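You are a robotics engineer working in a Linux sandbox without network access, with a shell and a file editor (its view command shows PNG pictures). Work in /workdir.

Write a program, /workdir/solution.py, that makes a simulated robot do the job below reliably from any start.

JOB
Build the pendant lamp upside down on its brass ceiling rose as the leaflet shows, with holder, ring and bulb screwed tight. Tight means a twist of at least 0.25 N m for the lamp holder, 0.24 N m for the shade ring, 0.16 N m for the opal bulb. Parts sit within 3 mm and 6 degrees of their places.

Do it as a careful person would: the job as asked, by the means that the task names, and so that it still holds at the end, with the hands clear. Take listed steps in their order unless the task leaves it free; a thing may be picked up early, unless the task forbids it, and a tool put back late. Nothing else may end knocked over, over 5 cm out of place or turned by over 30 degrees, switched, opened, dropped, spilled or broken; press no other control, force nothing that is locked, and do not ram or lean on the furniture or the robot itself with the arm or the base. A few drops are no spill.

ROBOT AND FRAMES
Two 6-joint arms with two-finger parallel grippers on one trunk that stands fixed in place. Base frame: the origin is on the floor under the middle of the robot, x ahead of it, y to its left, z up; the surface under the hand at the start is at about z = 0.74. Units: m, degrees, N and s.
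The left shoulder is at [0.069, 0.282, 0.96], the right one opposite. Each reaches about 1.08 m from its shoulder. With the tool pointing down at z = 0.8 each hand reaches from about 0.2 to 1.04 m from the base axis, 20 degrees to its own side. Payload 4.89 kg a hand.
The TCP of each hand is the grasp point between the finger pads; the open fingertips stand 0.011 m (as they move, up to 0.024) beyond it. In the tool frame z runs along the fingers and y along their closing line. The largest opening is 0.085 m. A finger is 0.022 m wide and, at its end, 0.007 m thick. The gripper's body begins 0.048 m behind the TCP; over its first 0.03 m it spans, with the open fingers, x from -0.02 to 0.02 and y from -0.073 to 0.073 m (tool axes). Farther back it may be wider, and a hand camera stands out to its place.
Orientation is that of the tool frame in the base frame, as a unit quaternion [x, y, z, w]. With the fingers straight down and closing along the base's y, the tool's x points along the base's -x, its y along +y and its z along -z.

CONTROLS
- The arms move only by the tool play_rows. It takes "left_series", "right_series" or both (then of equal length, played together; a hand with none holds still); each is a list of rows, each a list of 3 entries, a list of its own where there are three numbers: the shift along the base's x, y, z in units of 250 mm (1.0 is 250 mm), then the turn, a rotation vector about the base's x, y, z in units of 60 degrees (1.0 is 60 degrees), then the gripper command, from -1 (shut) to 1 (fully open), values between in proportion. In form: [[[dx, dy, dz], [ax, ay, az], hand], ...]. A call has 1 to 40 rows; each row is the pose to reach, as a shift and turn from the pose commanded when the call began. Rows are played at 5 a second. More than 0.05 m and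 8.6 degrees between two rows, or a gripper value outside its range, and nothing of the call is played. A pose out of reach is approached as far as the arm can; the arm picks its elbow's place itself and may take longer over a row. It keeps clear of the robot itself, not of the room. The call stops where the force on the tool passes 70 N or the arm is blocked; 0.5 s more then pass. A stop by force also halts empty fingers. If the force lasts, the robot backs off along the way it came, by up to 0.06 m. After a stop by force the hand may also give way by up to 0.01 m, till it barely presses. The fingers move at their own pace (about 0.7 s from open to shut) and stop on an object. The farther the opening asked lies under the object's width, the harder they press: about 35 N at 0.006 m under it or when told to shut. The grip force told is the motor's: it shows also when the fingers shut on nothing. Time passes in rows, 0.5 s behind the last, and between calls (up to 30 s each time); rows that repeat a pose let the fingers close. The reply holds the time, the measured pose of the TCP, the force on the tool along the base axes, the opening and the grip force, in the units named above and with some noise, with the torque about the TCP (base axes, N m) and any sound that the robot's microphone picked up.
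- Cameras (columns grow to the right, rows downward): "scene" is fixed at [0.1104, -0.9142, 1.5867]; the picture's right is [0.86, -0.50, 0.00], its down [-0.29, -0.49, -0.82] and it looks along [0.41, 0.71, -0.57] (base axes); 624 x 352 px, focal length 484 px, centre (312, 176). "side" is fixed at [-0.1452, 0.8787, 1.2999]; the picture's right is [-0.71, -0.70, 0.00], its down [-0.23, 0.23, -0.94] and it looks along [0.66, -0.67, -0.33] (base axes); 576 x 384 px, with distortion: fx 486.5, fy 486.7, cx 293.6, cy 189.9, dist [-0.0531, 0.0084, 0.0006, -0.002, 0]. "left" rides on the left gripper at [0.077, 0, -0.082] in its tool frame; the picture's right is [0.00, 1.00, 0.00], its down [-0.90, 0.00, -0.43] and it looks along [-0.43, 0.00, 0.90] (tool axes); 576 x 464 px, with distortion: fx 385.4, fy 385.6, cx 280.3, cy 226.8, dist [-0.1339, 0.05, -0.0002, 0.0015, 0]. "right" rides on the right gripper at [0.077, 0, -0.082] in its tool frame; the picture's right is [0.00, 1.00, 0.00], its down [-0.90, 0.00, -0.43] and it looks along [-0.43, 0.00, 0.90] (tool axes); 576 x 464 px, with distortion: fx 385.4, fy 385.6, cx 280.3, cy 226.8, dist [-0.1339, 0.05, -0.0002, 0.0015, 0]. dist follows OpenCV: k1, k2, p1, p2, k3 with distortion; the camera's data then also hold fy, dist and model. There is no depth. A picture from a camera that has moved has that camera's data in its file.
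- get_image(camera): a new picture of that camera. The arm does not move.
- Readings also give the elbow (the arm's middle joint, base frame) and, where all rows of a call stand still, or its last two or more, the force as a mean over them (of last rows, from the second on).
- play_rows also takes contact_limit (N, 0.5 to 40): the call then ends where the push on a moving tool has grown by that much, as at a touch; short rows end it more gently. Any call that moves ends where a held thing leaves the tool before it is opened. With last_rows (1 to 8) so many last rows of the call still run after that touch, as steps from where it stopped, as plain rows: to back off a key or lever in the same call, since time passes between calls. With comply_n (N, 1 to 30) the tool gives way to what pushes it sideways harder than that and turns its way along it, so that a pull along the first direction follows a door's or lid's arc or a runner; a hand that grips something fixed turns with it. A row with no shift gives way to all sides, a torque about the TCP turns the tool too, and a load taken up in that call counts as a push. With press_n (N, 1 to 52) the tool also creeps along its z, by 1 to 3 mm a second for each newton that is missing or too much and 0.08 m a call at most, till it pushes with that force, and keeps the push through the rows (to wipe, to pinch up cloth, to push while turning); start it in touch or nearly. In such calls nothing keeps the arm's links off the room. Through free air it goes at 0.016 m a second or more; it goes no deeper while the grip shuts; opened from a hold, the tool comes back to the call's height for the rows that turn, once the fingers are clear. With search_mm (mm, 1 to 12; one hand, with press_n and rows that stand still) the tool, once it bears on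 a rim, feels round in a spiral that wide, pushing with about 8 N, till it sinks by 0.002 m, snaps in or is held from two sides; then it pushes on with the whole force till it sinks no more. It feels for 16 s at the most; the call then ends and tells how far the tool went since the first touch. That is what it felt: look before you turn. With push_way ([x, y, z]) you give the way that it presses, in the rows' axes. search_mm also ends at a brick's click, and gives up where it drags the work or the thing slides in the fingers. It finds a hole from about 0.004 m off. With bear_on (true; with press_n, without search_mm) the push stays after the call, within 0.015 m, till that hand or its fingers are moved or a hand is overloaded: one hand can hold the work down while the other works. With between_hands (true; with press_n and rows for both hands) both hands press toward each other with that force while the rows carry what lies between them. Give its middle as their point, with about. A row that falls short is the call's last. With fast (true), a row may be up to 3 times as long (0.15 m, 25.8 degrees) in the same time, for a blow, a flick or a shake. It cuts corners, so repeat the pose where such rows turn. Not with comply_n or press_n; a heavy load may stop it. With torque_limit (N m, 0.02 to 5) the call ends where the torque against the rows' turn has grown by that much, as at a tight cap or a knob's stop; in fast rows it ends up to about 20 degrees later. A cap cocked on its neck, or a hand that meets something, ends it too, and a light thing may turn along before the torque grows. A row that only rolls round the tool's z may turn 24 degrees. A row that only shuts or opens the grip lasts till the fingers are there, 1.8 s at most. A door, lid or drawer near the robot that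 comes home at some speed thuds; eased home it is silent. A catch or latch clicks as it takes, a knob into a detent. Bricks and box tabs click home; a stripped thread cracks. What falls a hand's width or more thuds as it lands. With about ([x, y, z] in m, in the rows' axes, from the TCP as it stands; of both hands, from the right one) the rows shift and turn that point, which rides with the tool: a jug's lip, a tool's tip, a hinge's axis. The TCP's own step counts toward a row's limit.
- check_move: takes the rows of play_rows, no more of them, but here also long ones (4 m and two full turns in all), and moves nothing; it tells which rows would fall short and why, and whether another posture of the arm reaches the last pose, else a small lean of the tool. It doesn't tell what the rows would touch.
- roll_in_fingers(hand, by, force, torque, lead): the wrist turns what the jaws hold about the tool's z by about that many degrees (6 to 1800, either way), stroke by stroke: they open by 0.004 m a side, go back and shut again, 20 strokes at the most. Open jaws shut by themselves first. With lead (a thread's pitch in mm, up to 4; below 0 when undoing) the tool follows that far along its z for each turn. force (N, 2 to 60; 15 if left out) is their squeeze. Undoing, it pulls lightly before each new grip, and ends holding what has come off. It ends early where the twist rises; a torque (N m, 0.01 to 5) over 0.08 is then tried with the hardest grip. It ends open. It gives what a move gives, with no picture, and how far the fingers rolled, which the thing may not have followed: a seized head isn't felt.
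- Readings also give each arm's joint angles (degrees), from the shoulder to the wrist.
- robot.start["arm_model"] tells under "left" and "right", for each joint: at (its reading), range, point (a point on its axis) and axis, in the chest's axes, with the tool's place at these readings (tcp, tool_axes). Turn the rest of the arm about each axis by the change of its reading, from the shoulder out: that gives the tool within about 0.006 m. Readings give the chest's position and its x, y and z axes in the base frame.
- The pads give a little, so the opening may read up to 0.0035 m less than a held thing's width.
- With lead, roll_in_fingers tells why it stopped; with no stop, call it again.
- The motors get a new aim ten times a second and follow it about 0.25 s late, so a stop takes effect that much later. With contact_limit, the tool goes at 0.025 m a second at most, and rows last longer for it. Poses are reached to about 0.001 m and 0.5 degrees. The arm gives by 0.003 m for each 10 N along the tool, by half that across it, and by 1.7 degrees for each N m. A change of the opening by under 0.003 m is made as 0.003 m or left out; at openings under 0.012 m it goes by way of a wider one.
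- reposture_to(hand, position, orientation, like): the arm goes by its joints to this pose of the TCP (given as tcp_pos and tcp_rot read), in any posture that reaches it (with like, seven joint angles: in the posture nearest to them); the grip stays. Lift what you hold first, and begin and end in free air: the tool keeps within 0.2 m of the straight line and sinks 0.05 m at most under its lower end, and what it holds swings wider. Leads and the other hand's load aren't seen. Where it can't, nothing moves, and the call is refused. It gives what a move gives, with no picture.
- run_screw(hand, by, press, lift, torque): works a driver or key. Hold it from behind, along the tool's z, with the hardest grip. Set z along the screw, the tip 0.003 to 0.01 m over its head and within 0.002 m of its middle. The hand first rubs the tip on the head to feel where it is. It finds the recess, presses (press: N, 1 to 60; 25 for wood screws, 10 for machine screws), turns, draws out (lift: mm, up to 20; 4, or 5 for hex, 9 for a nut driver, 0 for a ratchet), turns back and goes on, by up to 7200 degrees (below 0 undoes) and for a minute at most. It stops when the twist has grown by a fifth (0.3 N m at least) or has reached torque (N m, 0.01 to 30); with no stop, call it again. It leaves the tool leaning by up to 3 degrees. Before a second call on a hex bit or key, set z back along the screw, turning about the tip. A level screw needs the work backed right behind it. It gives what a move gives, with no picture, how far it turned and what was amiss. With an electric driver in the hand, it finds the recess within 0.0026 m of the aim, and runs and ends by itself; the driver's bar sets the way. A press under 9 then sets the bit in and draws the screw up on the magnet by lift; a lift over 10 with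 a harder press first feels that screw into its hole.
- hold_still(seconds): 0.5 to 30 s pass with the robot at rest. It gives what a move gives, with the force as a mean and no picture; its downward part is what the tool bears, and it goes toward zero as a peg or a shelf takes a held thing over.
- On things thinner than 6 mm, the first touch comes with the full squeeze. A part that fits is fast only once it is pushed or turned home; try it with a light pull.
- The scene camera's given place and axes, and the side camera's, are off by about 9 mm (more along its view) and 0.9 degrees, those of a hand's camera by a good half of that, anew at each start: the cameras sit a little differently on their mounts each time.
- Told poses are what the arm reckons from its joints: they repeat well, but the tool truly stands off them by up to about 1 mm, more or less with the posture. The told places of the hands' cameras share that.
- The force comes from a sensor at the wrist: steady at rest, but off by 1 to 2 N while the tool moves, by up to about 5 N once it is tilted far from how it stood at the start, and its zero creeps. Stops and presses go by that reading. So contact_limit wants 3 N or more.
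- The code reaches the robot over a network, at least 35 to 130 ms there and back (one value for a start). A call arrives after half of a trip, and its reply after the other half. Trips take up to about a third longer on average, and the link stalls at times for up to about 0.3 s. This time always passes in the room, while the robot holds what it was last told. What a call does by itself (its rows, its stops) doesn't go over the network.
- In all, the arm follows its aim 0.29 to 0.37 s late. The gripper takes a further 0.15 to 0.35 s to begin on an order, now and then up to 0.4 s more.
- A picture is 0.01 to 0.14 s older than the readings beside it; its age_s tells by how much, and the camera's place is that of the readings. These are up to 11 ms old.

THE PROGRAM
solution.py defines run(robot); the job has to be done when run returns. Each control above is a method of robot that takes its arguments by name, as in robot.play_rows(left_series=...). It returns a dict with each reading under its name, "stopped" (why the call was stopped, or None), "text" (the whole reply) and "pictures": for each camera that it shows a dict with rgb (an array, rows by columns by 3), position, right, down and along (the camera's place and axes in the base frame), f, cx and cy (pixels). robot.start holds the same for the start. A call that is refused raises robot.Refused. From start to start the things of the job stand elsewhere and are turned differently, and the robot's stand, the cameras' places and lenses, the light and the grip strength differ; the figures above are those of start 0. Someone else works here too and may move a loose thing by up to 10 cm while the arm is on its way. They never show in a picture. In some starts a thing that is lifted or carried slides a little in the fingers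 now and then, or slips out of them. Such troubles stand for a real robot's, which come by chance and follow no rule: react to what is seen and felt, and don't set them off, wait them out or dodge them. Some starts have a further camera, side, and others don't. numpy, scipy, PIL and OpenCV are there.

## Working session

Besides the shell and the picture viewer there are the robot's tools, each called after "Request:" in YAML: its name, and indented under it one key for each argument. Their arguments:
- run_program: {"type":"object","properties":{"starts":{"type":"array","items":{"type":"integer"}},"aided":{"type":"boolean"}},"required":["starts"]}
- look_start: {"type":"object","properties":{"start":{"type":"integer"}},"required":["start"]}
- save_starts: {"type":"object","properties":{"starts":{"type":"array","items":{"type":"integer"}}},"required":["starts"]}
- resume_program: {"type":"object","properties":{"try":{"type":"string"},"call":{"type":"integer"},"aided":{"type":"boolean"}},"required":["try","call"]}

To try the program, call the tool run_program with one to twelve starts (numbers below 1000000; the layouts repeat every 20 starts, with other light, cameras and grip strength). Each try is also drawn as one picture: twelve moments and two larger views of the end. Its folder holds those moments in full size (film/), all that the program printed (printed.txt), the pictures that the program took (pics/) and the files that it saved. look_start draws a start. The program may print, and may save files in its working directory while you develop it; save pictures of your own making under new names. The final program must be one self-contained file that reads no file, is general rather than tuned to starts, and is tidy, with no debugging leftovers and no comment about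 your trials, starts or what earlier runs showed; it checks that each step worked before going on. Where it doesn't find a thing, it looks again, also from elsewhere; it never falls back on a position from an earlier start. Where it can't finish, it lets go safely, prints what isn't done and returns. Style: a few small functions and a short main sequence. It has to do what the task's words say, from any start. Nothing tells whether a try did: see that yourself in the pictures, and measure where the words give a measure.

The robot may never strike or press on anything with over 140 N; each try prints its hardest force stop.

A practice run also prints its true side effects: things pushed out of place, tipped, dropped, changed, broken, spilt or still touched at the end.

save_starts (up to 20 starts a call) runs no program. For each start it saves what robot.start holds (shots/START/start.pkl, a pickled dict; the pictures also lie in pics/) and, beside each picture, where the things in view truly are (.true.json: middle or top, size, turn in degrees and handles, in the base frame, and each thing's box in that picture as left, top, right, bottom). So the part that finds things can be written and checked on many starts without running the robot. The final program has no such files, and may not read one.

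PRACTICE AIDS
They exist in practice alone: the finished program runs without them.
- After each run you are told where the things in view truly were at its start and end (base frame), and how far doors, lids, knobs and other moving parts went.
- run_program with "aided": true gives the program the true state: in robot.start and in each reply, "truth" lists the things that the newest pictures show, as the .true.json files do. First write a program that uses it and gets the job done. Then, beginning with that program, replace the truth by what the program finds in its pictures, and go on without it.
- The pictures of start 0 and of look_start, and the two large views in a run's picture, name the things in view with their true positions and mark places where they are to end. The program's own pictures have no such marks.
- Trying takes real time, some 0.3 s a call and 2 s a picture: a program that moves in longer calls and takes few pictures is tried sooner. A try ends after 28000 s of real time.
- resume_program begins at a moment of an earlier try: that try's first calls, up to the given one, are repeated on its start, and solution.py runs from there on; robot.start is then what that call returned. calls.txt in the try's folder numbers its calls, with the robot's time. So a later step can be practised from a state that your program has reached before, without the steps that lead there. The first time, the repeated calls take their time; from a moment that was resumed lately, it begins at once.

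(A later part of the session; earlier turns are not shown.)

Request:
run_program:
  starts: [20,21,22]
  aided: true

```text
start 20: the program ran to its end; ended at 579 s after 394 calls; force stops 0; side effects: none; picture: runs/016_start20/film.png
truly, at the start (base frame, m): brass ceiling rose middle [0.707, -0.062, 0.789], turned -17.0 degrees; brass collar middle [0.547, 0.011, 0.748], turned 63.0 degrees; walnut sleeve middle [0.785, 0.295, 0.757], turned -116.0 degrees; knurled spacer middle [0.641, 0.339, 0.747], turned -71.0 degrees; brass gallery middle [0.633, 0.101, 0.75], turned -91.0 degrees; shade gasket middle [0.793, 0.187, 0.757], turned -110.0 degrees; shade gasket middle [0.761, 0.101, 0.757], turned -110.0 degrees; green glass shade middle [0.734, -0.273, 0.764], turned -11.0 degrees; lamp holder middle [0.59, 0.266, 0.768], turned 88.0 degrees; shade ring middle [0.532, 0.115, 0.747], turned -116.0 degrees; opal bulb middle [0.535, -0.22, 0.761], turned -105.0 degrees; bulb holder middle [0.565, -0.31, 0.752], turned -90.0 degrees; gasket holder middle [0.777, 0.144, 0.747], turned -110.0 degrees
truly, at the end (base frame, m): brass ceiling rose middle [0.703, -0.035, 0.789], turned -40.0 degrees; brass collar middle [0.703, -0.034, 0.77], turned 29.0 degrees; walnut sleeve middle [0.703, -0.035, 0.795], turned -156.0 degrees; knurled spacer middle [0.703, -0.034, 0.819], turned -120.0 degrees; brass gallery middle [0.703, -0.034, 0.836], turned -129.0 degrees; shade gasket middle [0.793, 0.187, 0.757], turned -110.0 degrees; shade gasket middle [0.761, 0.101, 0.757], turned -110.0 degrees; green glass shade middle [0.734, -0.273, 0.764], turned -11.0 degrees; lamp holder middle [0.703, -0.035, 0.861], turned 32.0 degrees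; shade ring middle [0.532, 0.115, 0.747], turned -116.0 degrees; opal bulb middle [0.566, -0.31, 0.781], turned 176.0 degrees; bulb holder middle [0.566, -0.31, 0.752], turned -90.0 degrees
Trouble: the left arm stopped in row 5 (left hand): the held thing left the tool; the commanded pose is now th
Trouble: the holder isn't on its thread.
Trouble: the holder is nowhere to be seen.
Trouble: the holder is nowhere to be seen.
Trouble: the holder is nowhere to be seen.
Trouble: the holder is nowhere to be seen.
Not fitted: holder, gasket, shade, gasket, ring, bulb.

start 21: the program ran to its end; ended at 1008 s after 673 calls; force stops 0; side effects: none; picture: runs/016_start21/film.png
truly, at the start (base frame, m): brass ceiling rose middle [0.748, 0.065, 0.789], turned 67.0 degrees; brass collar middle [0.709, 0.181, 0.748], turned 116.0 degrees; walnut sleeve middle [0.577, 0.1, 0.757], turned -1.0 degrees; knurled spacer middle [0.967, 0.189, 0.747], turned 82.0 degrees; brass gallery middle [0.875, 0.101, 0.75], turned 177.0 degrees; shade gasket middle [0.832, 0.311, 0.757], turned -79.0 degrees; shade gasket middle [0.85, 0.221, 0.757], turned -79.0 degrees; green glass shade middle [0.863, -0.184, 0.764], turned -56.0 degrees; lamp holder middle [0.706, 0.28, 0.768], turned -166.0 degrees; shade ring middle [0.608, -0.118, 0.747], turned -9.0 degrees; opal bulb middle [0.677, -0.163, 0.761], turned 158.0 degrees; bulb holder middle [0.665, -0.26, 0.752], turned -90.0 degrees
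truly, at the end (base frame, m): brass ceiling rose middle [0.769, 0.138, 0.789], turned 9.0 degrees; brass collar middle [0.769, 0.139, 0.77], turned 49.0 degrees; walnut sleeve middle [0.769, 0.138, 0.795], turned -56.0 degrees; knurled spacer middle [0.769, 0.139, 0.819], turned 2.0 degrees; brass gallery middle [0.769, 0.139, 0.836], turned 112.0 degrees; shade gasket middle [0.769, 0.139, 0.864], turned -149.0 degrees; shade gasket middle [0.768, 0.138, 0.856], turned -142.0 degrees; green glass shade middle [0.768, 0.139, 0.882], turned -105.0 degrees; lamp holder middle [0.769, 0.138, 0.857], turned 100.0 degrees; shade ring middle [0.769, 0.138, 0.873], turned -57.0 degrees; opal bulb middle [0.726, 0.126, 0.886], turned 154.0 degrees; bulb holder middle [0.665, -0.26, 0.752], turned -90.0 degrees
Trouble: the bulb isn't on its thread.
Trouble: the bulb is nowhere to be seen.
Trouble: the bulb is nowhere to be seen.
Trouble: the bulb is nowhere to be seen.
Trouble: the bulb is nowhere to be seen.
Not fitted: bulb.

start 22: the program ran to its end; ended at 1009 s after 661 calls; force stops 0; side effects: none; picture: runs/016_start22/film.png
truly, at the start (base frame, m): brass ceiling rose middle [0.674, -0.086, 0.789], turned 144.0 degrees; brass collar middle [0.61, 0.134, 0.748], turned -145.0 degrees; walnut sleeve middle [0.76, 0.263, 0.757], turned -13.0 degrees; knurled spacer middle [0.711, 0.205, 0.747], turned 9.0 degrees; brass gallery middle [0.769, 0.402, 0.75], turned -70.0 degrees; shade gasket middle [0.884, 0.228, 0.757], turned -88.0 degrees; shade gasket middle [0.887, 0.136, 0.757], turned -88.0 degrees; green glass shade middle [0.834, -0.35, 0.764], turned 135.0 degrees; lamp holder middle [0.767, 0.07, 0.768], turned 41.0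 degrees; shade ring middle [0.865, 0.019, 0.747], turned -170.0 degrees; opal bulb middle [0.835, -0.104, 0.761], turned -4.0 degrees; bulb holder middle [0.665, -0.26, 0.752], turned -90.0 degrees; gasket holder middle [0.885, 0.182, 0.747], turned -88.0 degrees
truly, at the end (base frame, m): brass ceiling rose middle [0.876, -0.044, 0.802], turned -74.0 degrees; brass collar middle [0.861, -0.032, 0.799], turned 45.0 degrees; walnut sleeve middle [0.881, -0.047, 0.803], turned 74.0 degrees; knurled spacer middle [0.9, -0.061, 0.807], turned -179.0 degrees; brass gallery middle [0.913, -0.071, 0.81], turned 54.0 degrees; shade gasket middle [0.935, -0.088, 0.815], turned 52.0 degrees; shade gasket middle [0.93, -0.081, 0.814], turned 55.0 degrees; green glass shade middle [0.95, -0.097, 0.817], turned -88.0 degrees; lamp holder middle [0.93, -0.083, 0.814], turned -137.0 degrees; shade ring middle [0.943, -0.092, 0.817], turned 27.0 degrees; opal bulb middle [0.973, -0.114, 0.823], turned 38.0 degrees; bulb holder middle [0.664, -0.26, 0.752], turned -90.0 degrees
Trouble: the bulb isn't on its thread.
Trouble: the bulb is nowhere to be seen.
Trouble: the bulb is nowhere to be seen.
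Trouble: the bulb is nowhere to be seen.
Trouble: the bulb is nowhere to be seen.
Not fitted: bulb.
```

```bash
cd /workdir && grep -v '    play' runs/016_start20/trace.txt | cut -c1-190 | head -100 | grep -v '  look'; echo; grep -B6 -A6 'held thing left' runs/016_start20/trace.txt | cut -c1-230 | head -20
```

```text
0 >> get_bearings
20   mount [ -2.7   6.3   3.2 -13.    3.   -5.2]
44   mount [-2.5 -1.1  1.3  7.2 -2.8 -0.2]
44 >> place_rose
44   plan <rose [707.2 -61.1   0. ] s0.92> right [ 0.7072 -0.0611  0.824 ] [15.  0.  0.] [ 0.637 -3.664]
53   recognise <rose [707.2 -61.1   0. ] s0.92> <rose [707.1 -60.7   0. ] s0.84> 1.0
53   site [ 0.7071 -0.0607  0.74  ] <rose [707.1 -60.7   0. ] s0.84> [<collar [546.2  11.2   0. ] s0.93>, <sleeve [784.2 295.5   0. ] s0.97>, <spacer [640.3 339.8   0. ] s0.97>, <gallery [63
53 >> stand_bulb
53   plan <block [ 565.3 -310.2    0. ] s0.87> right [ 0.5653 -0.3102  0.7887] [0. 0. 0.] [0.406 2.641]
57   recognise <block [ 565.3 -310.2    0. ] s0.87> <block [ 565.5 -309.4    0. ] s0.85> 0.76
57 >> pick bulb
57   plan <bulb [ 534.5 -255.3   12.8] ax [0.009 0.976 0.218] s0.94> right [ 0.535  -0.1998  0.7703] [89. 40.  0.] [ 0.499 57.356]
62   recognise <bulb [ 534.5 -255.3   12.8] ax [0.009 0.976 0.218] s0.94> <bulb [ 534.5 -254.9   12.8] ax [0.002 0.976 0.218] s0.95> 0.71
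76 >> insert right bulb
83   hold <bulb [ 565.1 -308.9   38. ] ax [0.015 0.004 1.   ] s0.81> <bulb [  31.3    0.7 -690.2] ax [-0.62  -0.001 -0.785] s0.00>
83   follow True <block [ 565.  -309.1    0. ] s0.00>
89 >> fit_part collar
89 >> pick collar
89   plan <collar [546.2  11.2   0. ] s0.93> right [0.5462 0.0112 0.7707] [30.  0.  0.] [0.539 0.231]
95   recognise <collar [546.2  11.2   0. ] s0.93> <collar [546.3  11.8   0. ] s0.86> 0.97
103 >> insert right collar
107   hold <collar [707.7 -60.1 113.4] ax [-0.003 -0.004  1.   ] s0.81> <collar [  -0.4    0.5 -708.1] ax [-0.004  0.001 -1.   ] s0.00>
107   follow True <rose [706.9 -60.8   0. ] s0.00>
118   follow True <rose [706.4 -60.8   0. ] s0.00>
118   measure <collar [706.8 -60.7  21.1] s0.60> 1.0
118 >> fit_part sleeve
118 >> pick sleeve
118   plan <sleeve [784.2 295.5   0. ] s0.97> left [0.7842 0.2955 0.7754] [30.  0.  0.] [ 0.625 29.331]
127   recognise <sleeve [784.2 295.5   0. ] s0.97> <sleeve [784.2 295.5   0. ] s0.98> 0.89
139 PRINT Trouble: the left arm stopped in row 5 (left hand): the held thing left the tool; the commanded pose is now the measured one.
139 >> free_hands
142 >> fit_part sleeve
142 >> pick sleeve
142   plan <sleeve [784.2 295.5   0. ] s0.98> left [0.7842 0.2955 0.7754] [-30.   0.   0.] [  0.625 -30.672]
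147   recognise <sleeve [784.2 295.5   0. ] s0.98> <sleeve [784.3 295.9   0. ] s0.93> 0.88
159 >> insert left sleeve
164   hold <sleeve [707.2 -60.2 112.8] ax [-0.006  0.001  1.   ] s0.98> <sleeve [  -1.7    0.3 -703.5] ax [ 0.01  -0.002 -1.   ] s0.00>
164   follow True <rose [707.  -61.1   0. ] s0.00>
176   follow True <rose [706.8 -61.3   0. ] s0.00>
176   measure <sleeve [706.8 -61.9  37. ] s0.87> 0.63
176 >> fit_part spacer
176 >> pick spacer
176   plan <spacer [640.3 339.8   0. ] s0.97> left [0.6403 0.3398 0.7677] [0. 0. 0.] [ 0.473 -5.258]
182   recognise <spacer [640.3 339.8   0. ] s0.97> <spacer [640.3 339.9   0. ] s0.80> 0.99
193 >> insert left spacer
198   hold <spacer [707.9 -61.4 113.3] ax [-0.021  0.015  1.   ] s0.74> <spacer [  -1.6    0.2 -711.2] ax [ 0.025 -0.    -1.   ] s0.00>
198   follow True <rose [707.1 -61.3   0. ] s0.00>
208   follow True <rose [706.7 -61.4   0. ] s0.00>
208   measure <spacer [706.7 -61.7  70.8] s0.84> 0.43
208 >> fit_part gallery
208 >> pick gallery
208   plan <gallery [632.5 101.6   0. ] s0.84> left [0.6325 0.1016 0.7642] [-15.   0.   0.] [0.543 2.371]
213   recognise <gallery [632.5 101.6   0. ] s0.84> <gallery [633.  101.6   0. ] s0.89> 0.94
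225 >> insert left gallery
229   hold <gallery [707.5 -60.6 110.6] ax [-0.005  0.009  1.   ] s0.86> <gallery [  -0.1    0.2 -712.1] ax [ 0.003  0.005 -1.   ] s0.00>
229   follow True <rose [706.9 -61.1   0. ] s0.00>
238   follow True <rose [707.  -61.3   0. ] s0.00>
238   measure <gallery [706.9 -61.6  85. ] s0.86> 0.95
238 >> fit_part holder
238 >> pick holder
238   plan <holder [590.  266.5   0. ] s0.89> left [0.59   0.2665 0.7934] [0. 0. 0.] [0.442 2.203]
244   recognise <holder [590.  266.5   0. ] s0.89> <holder [589.6 266.6   0. ] s0.76> 0.74
257 >> insert left holder
262   hold <holder [707.9 -61.4 113.4] ax [-0.006  0.006  1.   ] s0.75> <holder [  -1.7    0.1 -685.5] ax [ 0.006  0.004 -1.   ] s0.00>
262   follow True <rose [706.9 -61.2   0. ] s0.00>
269 >> screw holder
277   follow False <rose [706.9 -61.2   0. ] s0.00>
277   measure None None

129     play 80  l [784.  295.8 808.7] tilt 0.3 F [-0.6 -0.3 -0.4] T -0.01 gap 48.5 0.1 w 29.1  
130     play 81  l [784.  295.8 808.7] tilt 0.3 F [-0.4 -0.5 -0.3] T 0.0 gap 48.5 0.0 w 29.1  
131     play 82  l [784.8 295.1 808.8] tilt 0.3 F [-0.6 -0.4 -0.2] T -0.01 gap 48.5 0.1 w 29.2  
134     play 83 conta=4 l [784.7 294.7 775.2] tilt 0.3 F [-1.  -0.7  0.3] T 0.01 gap 48.5 0.0 w 29.2  
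136     play 84  l [784.7 294.7 775.3] tilt 0.3 F [-0.6 -0.8  0.2] T 0.0 gap 27.2 33.6 w 29.2  
138     play 85  l [784.7 294.7 775.3] tilt 0.3 F [-0.6 -0.6  0.3] T 0.01 gap 27.2 33.6 w 29.2  
139     play 86  l [784.2 295.6 829.1] tilt 0.2 F [-0.1 -0.3 -0.7] T -0.02 gap 20.3 0.1 w 29.2 stop 5 (left): the held thing left the tool; the commanded pose is now the measured one 
139 PRINT Trouble: the left arm stopped in row 5 (left hand): the held thing left the tool; the commanded pose is now the measured one.
139 >> free_hands
140     play 87  l [784.2 295.5 829. ] tilt 0.2 F [ 0.1 -0.2 -0.8] T -0.01 gap 31.9 0.1 w 29.2  
142     play 88  r [ 479.3 -479.9 1080. ] tilt 0.1 F [ 0.3 -1.  -0.4] T -0.01 gap 61.9 0.1 w 26.5  
142 >> fit_part sleeve
142 >> pick sleeve
142   plan <sleeve [784.2 295.5   0. ] s0.98> left [0.7842 0.2955 0.7754] [-30.   0.   0.] [  0.625 -30.672]
```

```bash
cd /workdir && for s in 21 22; do echo == $s; grep -m1 -B42 "PRINT Trouble" runs/016_start$s/trace.txt | cut -c1-175; tail -1 runs/016_start$s/trace.txt; done
```

```text
== 21
641     play 434 conta=4 r [ 665.  -259.9  799.9] tilt 0.2 F [0.1 0.1 0.2] T 0.01 gap 68.8 0.0 w 27.7  
642     play 435  r [ 664.9 -259.9  800. ] tilt 0.2 F [ 0.5 -0.4  0.3] T 0.01 gap 46.0 17.8 w 27.7  
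643     play 436  r [ 664.9 -259.9  800. ] tilt 0.2 F [ 0.4 -0.1  0.5] T 0.01 gap 46.0 17.6 w 27.7  
646     play 437  r [ 664.9 -259.5  873.4] tilt 0.2 F [ 0.5 -0.2 -0.5] T -0.01 gap 46.0 17.7 w 27.6  
646 >> insert right bulb
647     play 438  r [ 664.3 -259.5  957.4] tilt 0.2 F [-0.1  0.1 -0.5] T -0.01 gap 46.0 18.1 w 27.6  
650     play 439  r [748.4  69.4 957.2] tilt 0.7 F [ 0.3 -2.6  0.5] T 0.02 gap 45.2 19.3 w 3.7  
651     play 440  r [748.1  68.9 956.6] tilt 0.5 F [-0.1 -1.8  1.1] T 0.02 gap 45.2 19.7 w 3.8  
651   look 57
651   hold <bulb [750.9  70.6 153.4] ax [-0.155 -0.083  0.984] s0.46> <bulb [  -3.5    0.6 -676.8] ax [ 0.178 -0.002 -0.984] s0.00>
651   follow False <rose [748.9  70.    0. ] s0.00>
651 >> find_stack
652     play 442  r [748.9  69.  966.8] tilt 0.5 F [ 0.2  0.  -0.6] T 0.01 gap 45.2 19.4 w 3.8  
656     play 443  r [ 479.7 -480.2 1080.6] tilt 0.3 F [ 0.4  0.4 -0.4] T 0.0 gap 45.2 19.1 w 26.6  
658     play 444  l [ 673.2  240.3 1091.3] tilt 14.8 F [ 0.7 -0.5  0.3] T -0.04 gap 85.2 0.0 w 3.9  
658   look 58
660     play 446  l [ 673.4  421.  1091.5] tilt 14.7 F [-0.2 -1.7  0.2] T -0.1 gap 85.2 0.1 w -11.2  
660   look 59
663     play 448  l [ 673.3   59.9 1091.1] tilt 14.9 F [-0.2 -1.3  0.3] T -0.07 gap 85.2 0.0 w 17.4  
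663   look 60
666     play 450  l [ 479.8  480.3 1080.3] tilt 0.3 F [-0.6 -1.   0.4] T 0.0 gap 85.2 0.1 w -26.6  
668     play 451  r [ 479.7 -479.8 1080.1] tilt 0.2 F [ 0.5  0.1 -0.3] T -0.01 gap 45.2 19.3 w 0.1  
672     play 452  r [763.  134.6 967.5] tilt 10.4 F [-0.3 -0.1 -1. ] T 0.01 gap 45.2 19.3 w -148.4  
673     play 453  r [763.2 134.3 963. ] tilt 10.4 F [-0.1 -0.1 -0.2] T 0.01 gap 45.2 20.3 w -148.3  
674     play 454  r [763.3 134.3 963.2] tilt 10.4 F [-0.1  0.  -0.1] T 0.0 gap 45.2 19.7 w -148.3  
674   look 61
674   hold <bulb [767.6 141.1 160.4] ax [-0.001 -0.003  1.   ] s0.00> <bulb [  -3.5    0.6 -676.8] ax [ 0.178 -0.002 -0.984] s0.00>
674   follow True <rose [768.1 138.9   0. ] s0.00>
675     play 456  r [763.2 132.4 952.6] tilt 10.4 F [-0.2  0.1 -0.4] T 0.0 gap 45.2 19.8 w -148.2  
676     play 457  r [764.3 132.3 952.9] tilt 10.4 F [-0.3  0.5 -0.1] T -0.01 gap 45.2 20.2 w -148.2  
677     play 458  r [763.3 132.3 952.4] tilt 10.4 F [ 0.2 -0.1 -0.2] T 0.01 gap 45.2 19.8 w -148.2  
678     play 459  r [763.3 132.3 952.6] tilt 10.4 F [ 0.2  0.1 -0.3] T 0.0 gap 45.2 19.9 w -148.2  
679     play 460 conta=4 r [763.8 132.1 943.1] tilt 10.4 F [-0.3 -0.3  0.9] T 0.0 gap 45.2 19.7 w -148.2 stop 7 (right): the force on the tool changed by as much as was asked;
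681     play 461  r [763.8 132.1 943.2] tilt 10.4 F [-0.1 -0.1  0.1] T 0.01 gap 62.0 0.0 w -148.2  
681 >> screw bulb
682     play 462  r [763.7 132.1 946. ] tilt 10.4 F [ 0.1  0.2 -0.1] T 0.0 gap 62.0 0.0 w -148.2  
684     play 463  r [763.7 131.9 945.9] tilt 10.2 F [-0.3  0.3 -0.2] T -0.01 gap 62.0 0.1 w -0.2  
688     play 464  r [ 479.8 -480.1 1079.4] tilt 0.3 F [ 0.5  0.1 -0.3] T -0.01 gap 62.0 0.0 w 26.6  
691     play 465  l [768.2 138.4 982. ] tilt 0.3 F [-0.2 -1.4  0.3] T -0.01 gap 68.4 0.0 w 11.7  
691   look 62
691   follow True <rose [769.3 141.2   0. ] s0.00>
691   measure None None
691 PRINT Trouble: the bulb isn't on its thread.
1008 cpu 39
== 22
660     play 422  r [671.8 -85.8 964.9] tilt 0.3 F [-0.4 -8.3 15.8] T 0.04 gap 45.2 18.0 w 2.5  
660   look 56
660   hold <bulb [672.7 -86.9 167.9] ax [0.011 0.036 0.999] s0.80> <bulb [  -0.7   -1.4 -683. ] ax [-0.019  0.031 -0.999] s0.00>
660   follow False <rose [672.3 -85.3   0. ] s0.00>
660 >> find_stack
662     play 424  r [671.5 -85.3 965.1] tilt 0.3 F [ 0.2 -5.6  7. ] T -0.01 gap 45.2 17.4 w 2.3  
663     play 425  r [ 673.1 -239.1 1091.9] tilt 15.3 F [ 0.3  0.2 -0.9] T -0.03 gap 45.2 18.0 w -3.7  
663   look 57
665     play 427  r [ 673.  -420.3 1092.1] tilt 15.2 F [ 0.4  0.3 -0.7] T -0.03 gap 45.2 17.4 w 11.2  
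665   look 58
668     play 429  r [ 672.5  -59.4 1091.4] tilt 15.3 F [ 0.8 -0.8 -1.2] T -0.06 gap 45.2 17.5 w -17.2  
668   look 59
672     play 431  r [669.7 -61.2 956.8] tilt 1.8 F [ 0.8 -1.  -0.8] T 0.0 gap 45.2 17.7 w 1.2  
672   look 60
672   hold <bulb [671.1 -60.6 159.6] ax [0.005 0.008 1.   ] s0.80> <bulb [  -0.6   -1.6 -682.8] ax [-0.024  0.033 -0.999] s0.00>
672   follow True <rose [672.8 -61.3   0. ] s0.00>
673     play 433  r [670.6 -61.7 947.5] tilt 1.8 F [ 1.  -0.7 -1.3] T -0.01 gap 45.2 17.6 w 1.3  
674     play 434  r [671.3 -62.1 947.5] tilt 1.8 F [ 0.8 -0.4 -1.7] T 0.0 gap 45.2 17.3 w 1.4  
675     play 435  r [670.9 -62.8 947.5] tilt 1.8 F [ 0.2 -1.  -1.3] T -0.01 gap 45.2 17.9 w 1.4  
676     play 436  r [670.9 -62.7 947.4] tilt 1.8 F [ 0.2 -1.1 -1.6] T -0.01 gap 45.2 17.4 w 1.4  
678     play 437 conta=4 r [671.8 -61.8 934.5] tilt 1.9 F [1.5 0.8 0.8] T 0.0 gap 45.2 17.9 w 1.4 stop 6 (right): the force on the tool changed by as much as was asked; the co
679     play 438  r [671.3 -62.8 934.6] tilt 1.8 F [ 1.2 -0.3 -0.3] T 0.01 gap 61.9 0.2 w 1.4  
679 >> screw bulb
681     play 439  r [670.4 -62.1 946.1] tilt 2.4 F [ 1.  -1.2 -1. ] T -0.01 gap 68.0 0.0 w 1.5  
682     play 440  r [672.7 -60.9 982.7] tilt 0.5 F [ 0.4 -1.3 -1.3] T -0.02 gap 68.0 0.0 w -19.9  
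682   look 61
682   follow True <rose [672.6 -62.3   0. ] s0.00>
682   measure <bulb [673.4 -61.1 137.9] s0.90> 0.94
685     play 442  r [672.6 -60.9 982.6] tilt 0.6 F [ 0.4 -1.3 -1.7] T -0.02 gap 68.0 0.2 w 160.2  
686     play 443  r [672.2 -61.8 934.1] tilt 0.6 F [-0.4 -0.1 -0.8] T -0.01 gap 68.0 0.1 w 160.2  
687     play 444  r [673.  -62.1 934.2] tilt 0.6 F [ 0.2 -0.4 -0.7] T -0.01 gap 68.0 0.0 w 160.2  
688     play 445  r [672.9 -62.  934.2] tilt 0.6 F [-0.3  0.2 -0.5] T -0.01 gap 68.0 0.1 w 160.2  
689     play 446  r [672.6 -63.2 934.2] tilt 0.5 F [-0.2  0.1 -0.6] T -0.01 gap 68.0 0.0 w 160.3  
690     play 447  r [672.5 -63.2 934.2] tilt 0.6 F [ 0.1 -0.6 -0.6] T -0.01 gap 68.0 0.0 w 160.3  
692     play 448  r [672.3 -62.2 934.7] tilt 0.4 F [ 1.   2.1 -1.3] T -0.01 gap 46.4 17.9 w 160.3  
693     play 449  r [672.3 -62.2 934.7] tilt 0.4 F [ 1.   1.5 -0.8] T -0.01 gap 46.4 17.9 w 160.3  
700     play 450 press=5,torqu=0.1 r [671.3 -62.7 931.4] tilt 0.6 F [-3. -2.  4.] T 0.03 gap 46.4 18.1 w -159.7  
702     play 451  r [671.1 -62.8 931.3] tilt 0.5 F [-1.8 -0.3  2.8] T -0.01 gap 46.4 17.7 w -159.8  
704     play 452  r [670.2 -62.8 931.2] tilt 0.6 F [ 1.6 -1.  -1. ] T -0.02 gap 61.9 0.0 w -159.9  
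704   look 62
704   follow True <rose [669.9 -61.6   0. ] s0.00>
704   measure None None
704 PRINT Trouble: the bulb isn't on its thread.
1009 cpu 36
```

```bash
cd /workdir && ls && cat mk.sh && wc -l src/* tools/* && cat src/a_shapes.py
```

```text
__pycache__
last.sh
mk.sh
old
pics
runs
shots
solution.py
src
start0
tmp
tools
#!/bin/bash
cd /workdir; cat src/a_*.py src/b_*.py src/c_*.py src/d_*.py "$@" tools/dev.py > solution.py; python3 -m py_compile solution.py
  180 src/a_shapes.py
  249 src/b_view.py
  134 src/c_arm.py
  441 src/d_job.py
   29 tools/col.py
    5 tools/data.py
   62 tools/dev.py
  107 tools/geo.py
   33 tools/lib0.py
   12 tools/mont.py
   23 tools/ov.py
   10 tools/summ.py
   29 tools/summ2.py
   22 tools/t1.py
    6 tools/truth.py
 1342 total
"""Builds the pendant lamp upside down on its ceiling rose."""
from collections import namedtuple

import cv2
import numpy as np
from scipy.optimize import least_squares
from scipy.spatial import cKDTree
from scipy.spatial.transform import Rotation as Rot

MM = 0.001
TABLE = 0.74
X, Y, UP = np.eye(3)
DOWN = Rot.from_quat([0, 1, 0, 0])
CAMERA_AT = np.array([0.077, 0, -0.081])
CAMERA_AXES = np.array([[0, 1, 0], [-0.9027, 0, -0.4303], [-0.4303, 0, 0.9027]]).T

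# Half sections of the turned parts in mm: radius, height, and 1 where the corner shows as a line
# (-1 where it runs round a square).
SECTIONS = {name: np.array(corners, float) for name, corners in {
    "rose": [(0, 0, 0), (54.6, 0.5, 0), (55.1, 11.7, 1), (45, 15, 0), (33, 17.5, 0), (22, 19, 1),
             (20.1, 21.9, 1), (4.8, 22, 0), (4.8, 97.6, 0), (4.3, 99, 1), (0, 99, 0)],
    "collar": [(5.5, 0, 0), (18, 0.7, 0), (18, 15, 0), (17.2, 16, 1), (5.9, 16, 0), (5.3, 15, 1)],
    "sleeve": [(5.4, 0, 0), (14, 0.8, 0), (14, 33.3, 1), (13.3, 34, 0), (5.9, 34, 0), (5.3, 33.3, 1)],
    "spacer": [(5.3, 0, 0), (11.4, 0.7, 0), (11.5, 12.9, 0), (10.4, 14, 0), (6.2, 14, 0), (5.2, 13, 1)],
    "gallery": [(6, 0, 0), (27, 0, 0), (29, 2, 0), (29.1, 20, 1), (27, 20, 1), (27, 3, 0), (6.3, 3, 1)],
    "holder": [(0, 0, 0), (18.6, 1, 0), (18.6, 20.7, 0), (28, 20.7, 0), (28.1, 24.8, 1), (19.6, 25, 0),
               (19.6, 53.5, 0), (17.6, 56, 0), (14.5, 56, 0), (13.4, 54.8, 1), (13.4, 35.5, 0),
               (3.8, 35.5, 1), (0, 35.5, 0)],
    "ring": [(20.4, 0, 0), (26, 0.6, 0), (25.9, 14.6, 1), (23, 15, 0), (20.2, 14.2, 1)],
    "gasket": [(20.4, 0, 0), (27.8, 0.2, 0), (28.1, 3.9, 1), (20.2, 3.9, 1)],
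    "shade": [(20.5, 0, 0), (40, 0, 0), (58, 6, 0), (73.6, 16.1, 0), (78.8, 27.1, 0), (80.3, 48, 1),
              (76.8, 48, 1), (75.5, 30, 0), (69, 18, 0), (56, 9, 0), (40, 3.7, 0), (20.5, 3.7, 1)],
    "bulb": [(0, 0, 0), (10, 0, 0), (12.6, 0.9, 0), (13.1, 19.6, 1), (13.7, 20, 0), (14.7, 25.2, 0),
             (22.3, 40.5, 0), (23.9, 51.5, 0), (20.3, 63, 0), (12, 71.3, 0), (0, 74.2, 0)],
    "block": [(13.4, 0, 0), (40, 0, -1), (40, 24, -1), (13.5, 24, 1)],
    "board": [(0, 0, 0), (55, 0, 0), (55, 12, 0), (0, 12, 0)],
}.items()}

# How a part is held: the width between the pads, and how high and how far off its axis the fingertips are.
# Its rests are the tilts of its axis, each with the height of its foot, in which it may lie about.
Part = namedtuple("Part", "colour width tips off_axis rests")
PARTS = {
    "rose": Part("brass", 0.0096, 0.060, 0, [(0, 0)]),
    "collar": Part("brass", 0.036, 0.008, 0, [(0, 0), (90, 0.018)]),
    "sleeve": Part("walnut", 0.028, 0.012, 0, [(0, 0), (90, 0.014)]),
    "spacer": Part("black", 0.023, 0.004, 0, [(0, 0), (90, 0.0115)]),
    "gallery": Part("brass", 0.058, 0.005, 0, [(0, 0), (180, 0.02)]),
    "holder": Part("black", 0.039, 0.031, 0, [(0, 0), (180, 0.056)]),
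    "gasket": Part("white", 0.008, -0.001, 0.0235, [(0, 0.015), (0, 0)]),
    "shade": Part("green", 0.0035, 0.030, 0.0773, [(0, 0)]),
    "ring": Part("brass", 0.052, 0.006, 0, [(0, 0)]),
    "bulb": Part("white", 0.0478, 0.035, 0, [(77.4, 0.0128)]),
    "block": Part("oak", 0.06, 0.03, 0, [(0, 0)]),
}

# The leaflet's steps. Heights over the table: the mouth that the part's foot has to pass, where the foot
# comes to rest when lowered, and its seat. Screwed parts have a pitch and a least twist.
Step = namedtuple("Step", "kind mouth rest seat pitch twist", defaults=(0, 0))
STEPS = [
    Step("collar", 0.099, 0.022, 0.022),
    Step("sleeve", 0.099, 0.038, 0.038),
    Step("spacer", 0.099, 0.072, 0.072),
    Step("gallery", 0.099, 0.086, 0.086),
    Step("holder", 0.099, 0.0936, 0.089, 0.001, 0.25),
    Step("gasket", 0.145, 0.146, 0.114),
    Step("shade", 0.145, 0.118, 0.118),
    Step("gasket", 0.145, 0.146, 0.122),
    Step("ring", 0.145, 0.137, 0.126, 0.0025, 0.24),
    Step("bulb", 0.145, 0.138, 0.127, 0.0036, 0.16),
]
INTO_BLOCK = Step("bulb", 0.024, 0.008, 0.004)


def unit(v):
    return v / (np.linalg.norm(v, axis=-1, keepdims=True) + 1e-12)


def turn(axis, degrees):
    return Rot.from_rotvec(unit(np.asarray(axis, float)) * degrees, degrees=True)


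def apart(a, b):
    """Distance between two places as seen from above."""
    return np.linalg.norm((np.asarray(a) - b)[..., :2], axis=-1)


def at_height(place, z):
    return np.array([place[0], place[1], z])


def tip_reach(gap):
    """How far the fingertips stand beyond the TCP at this opening."""
    return np.sqrt(0.057 ** 2 - (gap / 2 - 0.006) ** 2) - 0.033


def section_raster(section):
    raster = np.zeros((440, 360), np.uint8)
    cv2.fillPoly(raster, [np.round(section[:, :2] * 4 + [4, 8]).astype(np.int32)], 1)
    raster[:, :4] = raster[:, 4:5]
    return cv2.erode(raster, np.ones((3, 3), np.uint8)) > 0


RASTERS = {name: section_raster(section) for name, section in SECTIONS.items()}


class Body:
    """A turned part: the middle of its foot and the direction of its axis."""

    def __init__(self, kind, foot, axis=UP):
        self.kind, self.foot, self.axis = kind, np.array(foot, float), unit(np.array(axis, float))
        self.radius, self.height = SECTIONS[kind][:, :2].max(0) * MM
        self.middle = self.along(self.height / 2)
        self.tilt = np.degrees(np.arccos(np.clip(self.axis[2], -1, 1)))
        side = unit(np.cross([0.001, 1, 0.002], self.axis))
        self.frame = np.c_[side, np.cross(self.axis, side), self.axis]
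        self.support, self.score, self.view = 0.0, 0.0, None

    def along(self, height):
        return self.foot + self.axis * height

    def moved(self, shift, spin=Rot.identity(), pivot=None):
        pivot = self.middle if pivot is None else pivot
        return Body(self.kind, pivot + shift + spin.apply(self.foot - pivot), spin.apply(self.axis))

    def contains(self, points):
        local = (points - self.foot) @ self.frame * 4 / MM
        rows = np.clip(local[..., 2] + 8.5, 0, 439).astype(int)
        return RASTERS[self.kind][rows, np.minimum(np.hypot(local[..., 0], local[..., 1]) + 4.5, 359).astype(int)]

    def rings(self, count=24):
        """Points round every corner of the section; of the bulb, round its glass alone."""
        angle = np.linspace(0, 2 * np.pi, count, endpoint=False)
        r, z, line = SECTIONS[self.kind].T[:, :, None] * MM
        r = np.where(line < 0, r / np.maximum(abs(np.cos(angle)), abs(np.sin(angle))), r)
        z = np.maximum(z, 0.02) if self.kind == "bulb" else z
        return self.foot + np.stack([r * np.cos(angle), r * np.sin(angle), z + 0 * angle], -1) @ self.frame.T

    def skin(self):
        """Points round the middle of every face."""
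        rings = self.rings()
        return ((rings + np.roll(rings, 1, 0)) / 2).reshape(-1, 3)

    def outline(self, eye):
        """Points and tangents of the lines that the part shows toward the eye, hidden ones included."""
        local = (eye - self.foot) @ self.frame / MM
        away, bearing = np.hypot(*local[:2]), np.arctan2(local[1], local[0])
        section = SECTIONS[self.kind]
        steps = np.roll(section, -1, 0) - section

        def faces(i, angle):
            return steps[i, 1] * (away * np.cos(angle - bearing) - section[i, 0]) > steps[i, 0] * (local[2] - section[i, 1])

        found = []
        for i, ((r, z, line), (dr, dz, _)) in enumerate(zip(section, steps)):
            if line < 0:
                continue
            angle = np.linspace(0, 2 * np.pi, int(20 + 3 * r), endpoint=False)
            before, after = faces(i - 1, angle), faces(i, angle)
            found += [(r, z, a, 0, 0, 1) for a in angle[(before != after) | (before & (line > 0))] if r > 0]
            grazing = (dr * (local[2] - z) / dz + r) / away if dz else 2
            if abs(grazing) < 1 and r + r + dr > 0:
                count = max(1, int(np.hypot(dr, dz) / 2))
                found += [(r + t * dr, z + t * dz, bearing + side * np.arccos(grazing), dr, dz, 0)
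                          for t in (np.arange(count) + 0.5) / count for side in (1, -1)]
        r, z, angle, dr, dz, around = np.array(found).T
        c, s = np.cos(angle), np.sin(angle)
        points = self.foot + np.c_[r * c, r * s, z] * MM @ self.frame.T
        return points, unit(np.c_[dr * c - around * s, dr * s + around * c, dz]) @ self.frame.T


def resting(kind, count=None):
    """A part in each of the first so many of its rests, pointing all ways."""
    return [Body(kind, UP * (TABLE + z), (turn(UP, yaw) * turn(Y, tilt)).apply(UP))
            for tilt, z in PARTS[kind].rests[:count] for yaw in range(0, 360, 20 if tilt % 180 else 360)]


def cloud(bodies):
    return np.vstack([np.r_[body.rings().reshape(-1, 3), body.skin()] for body in bodies])
```

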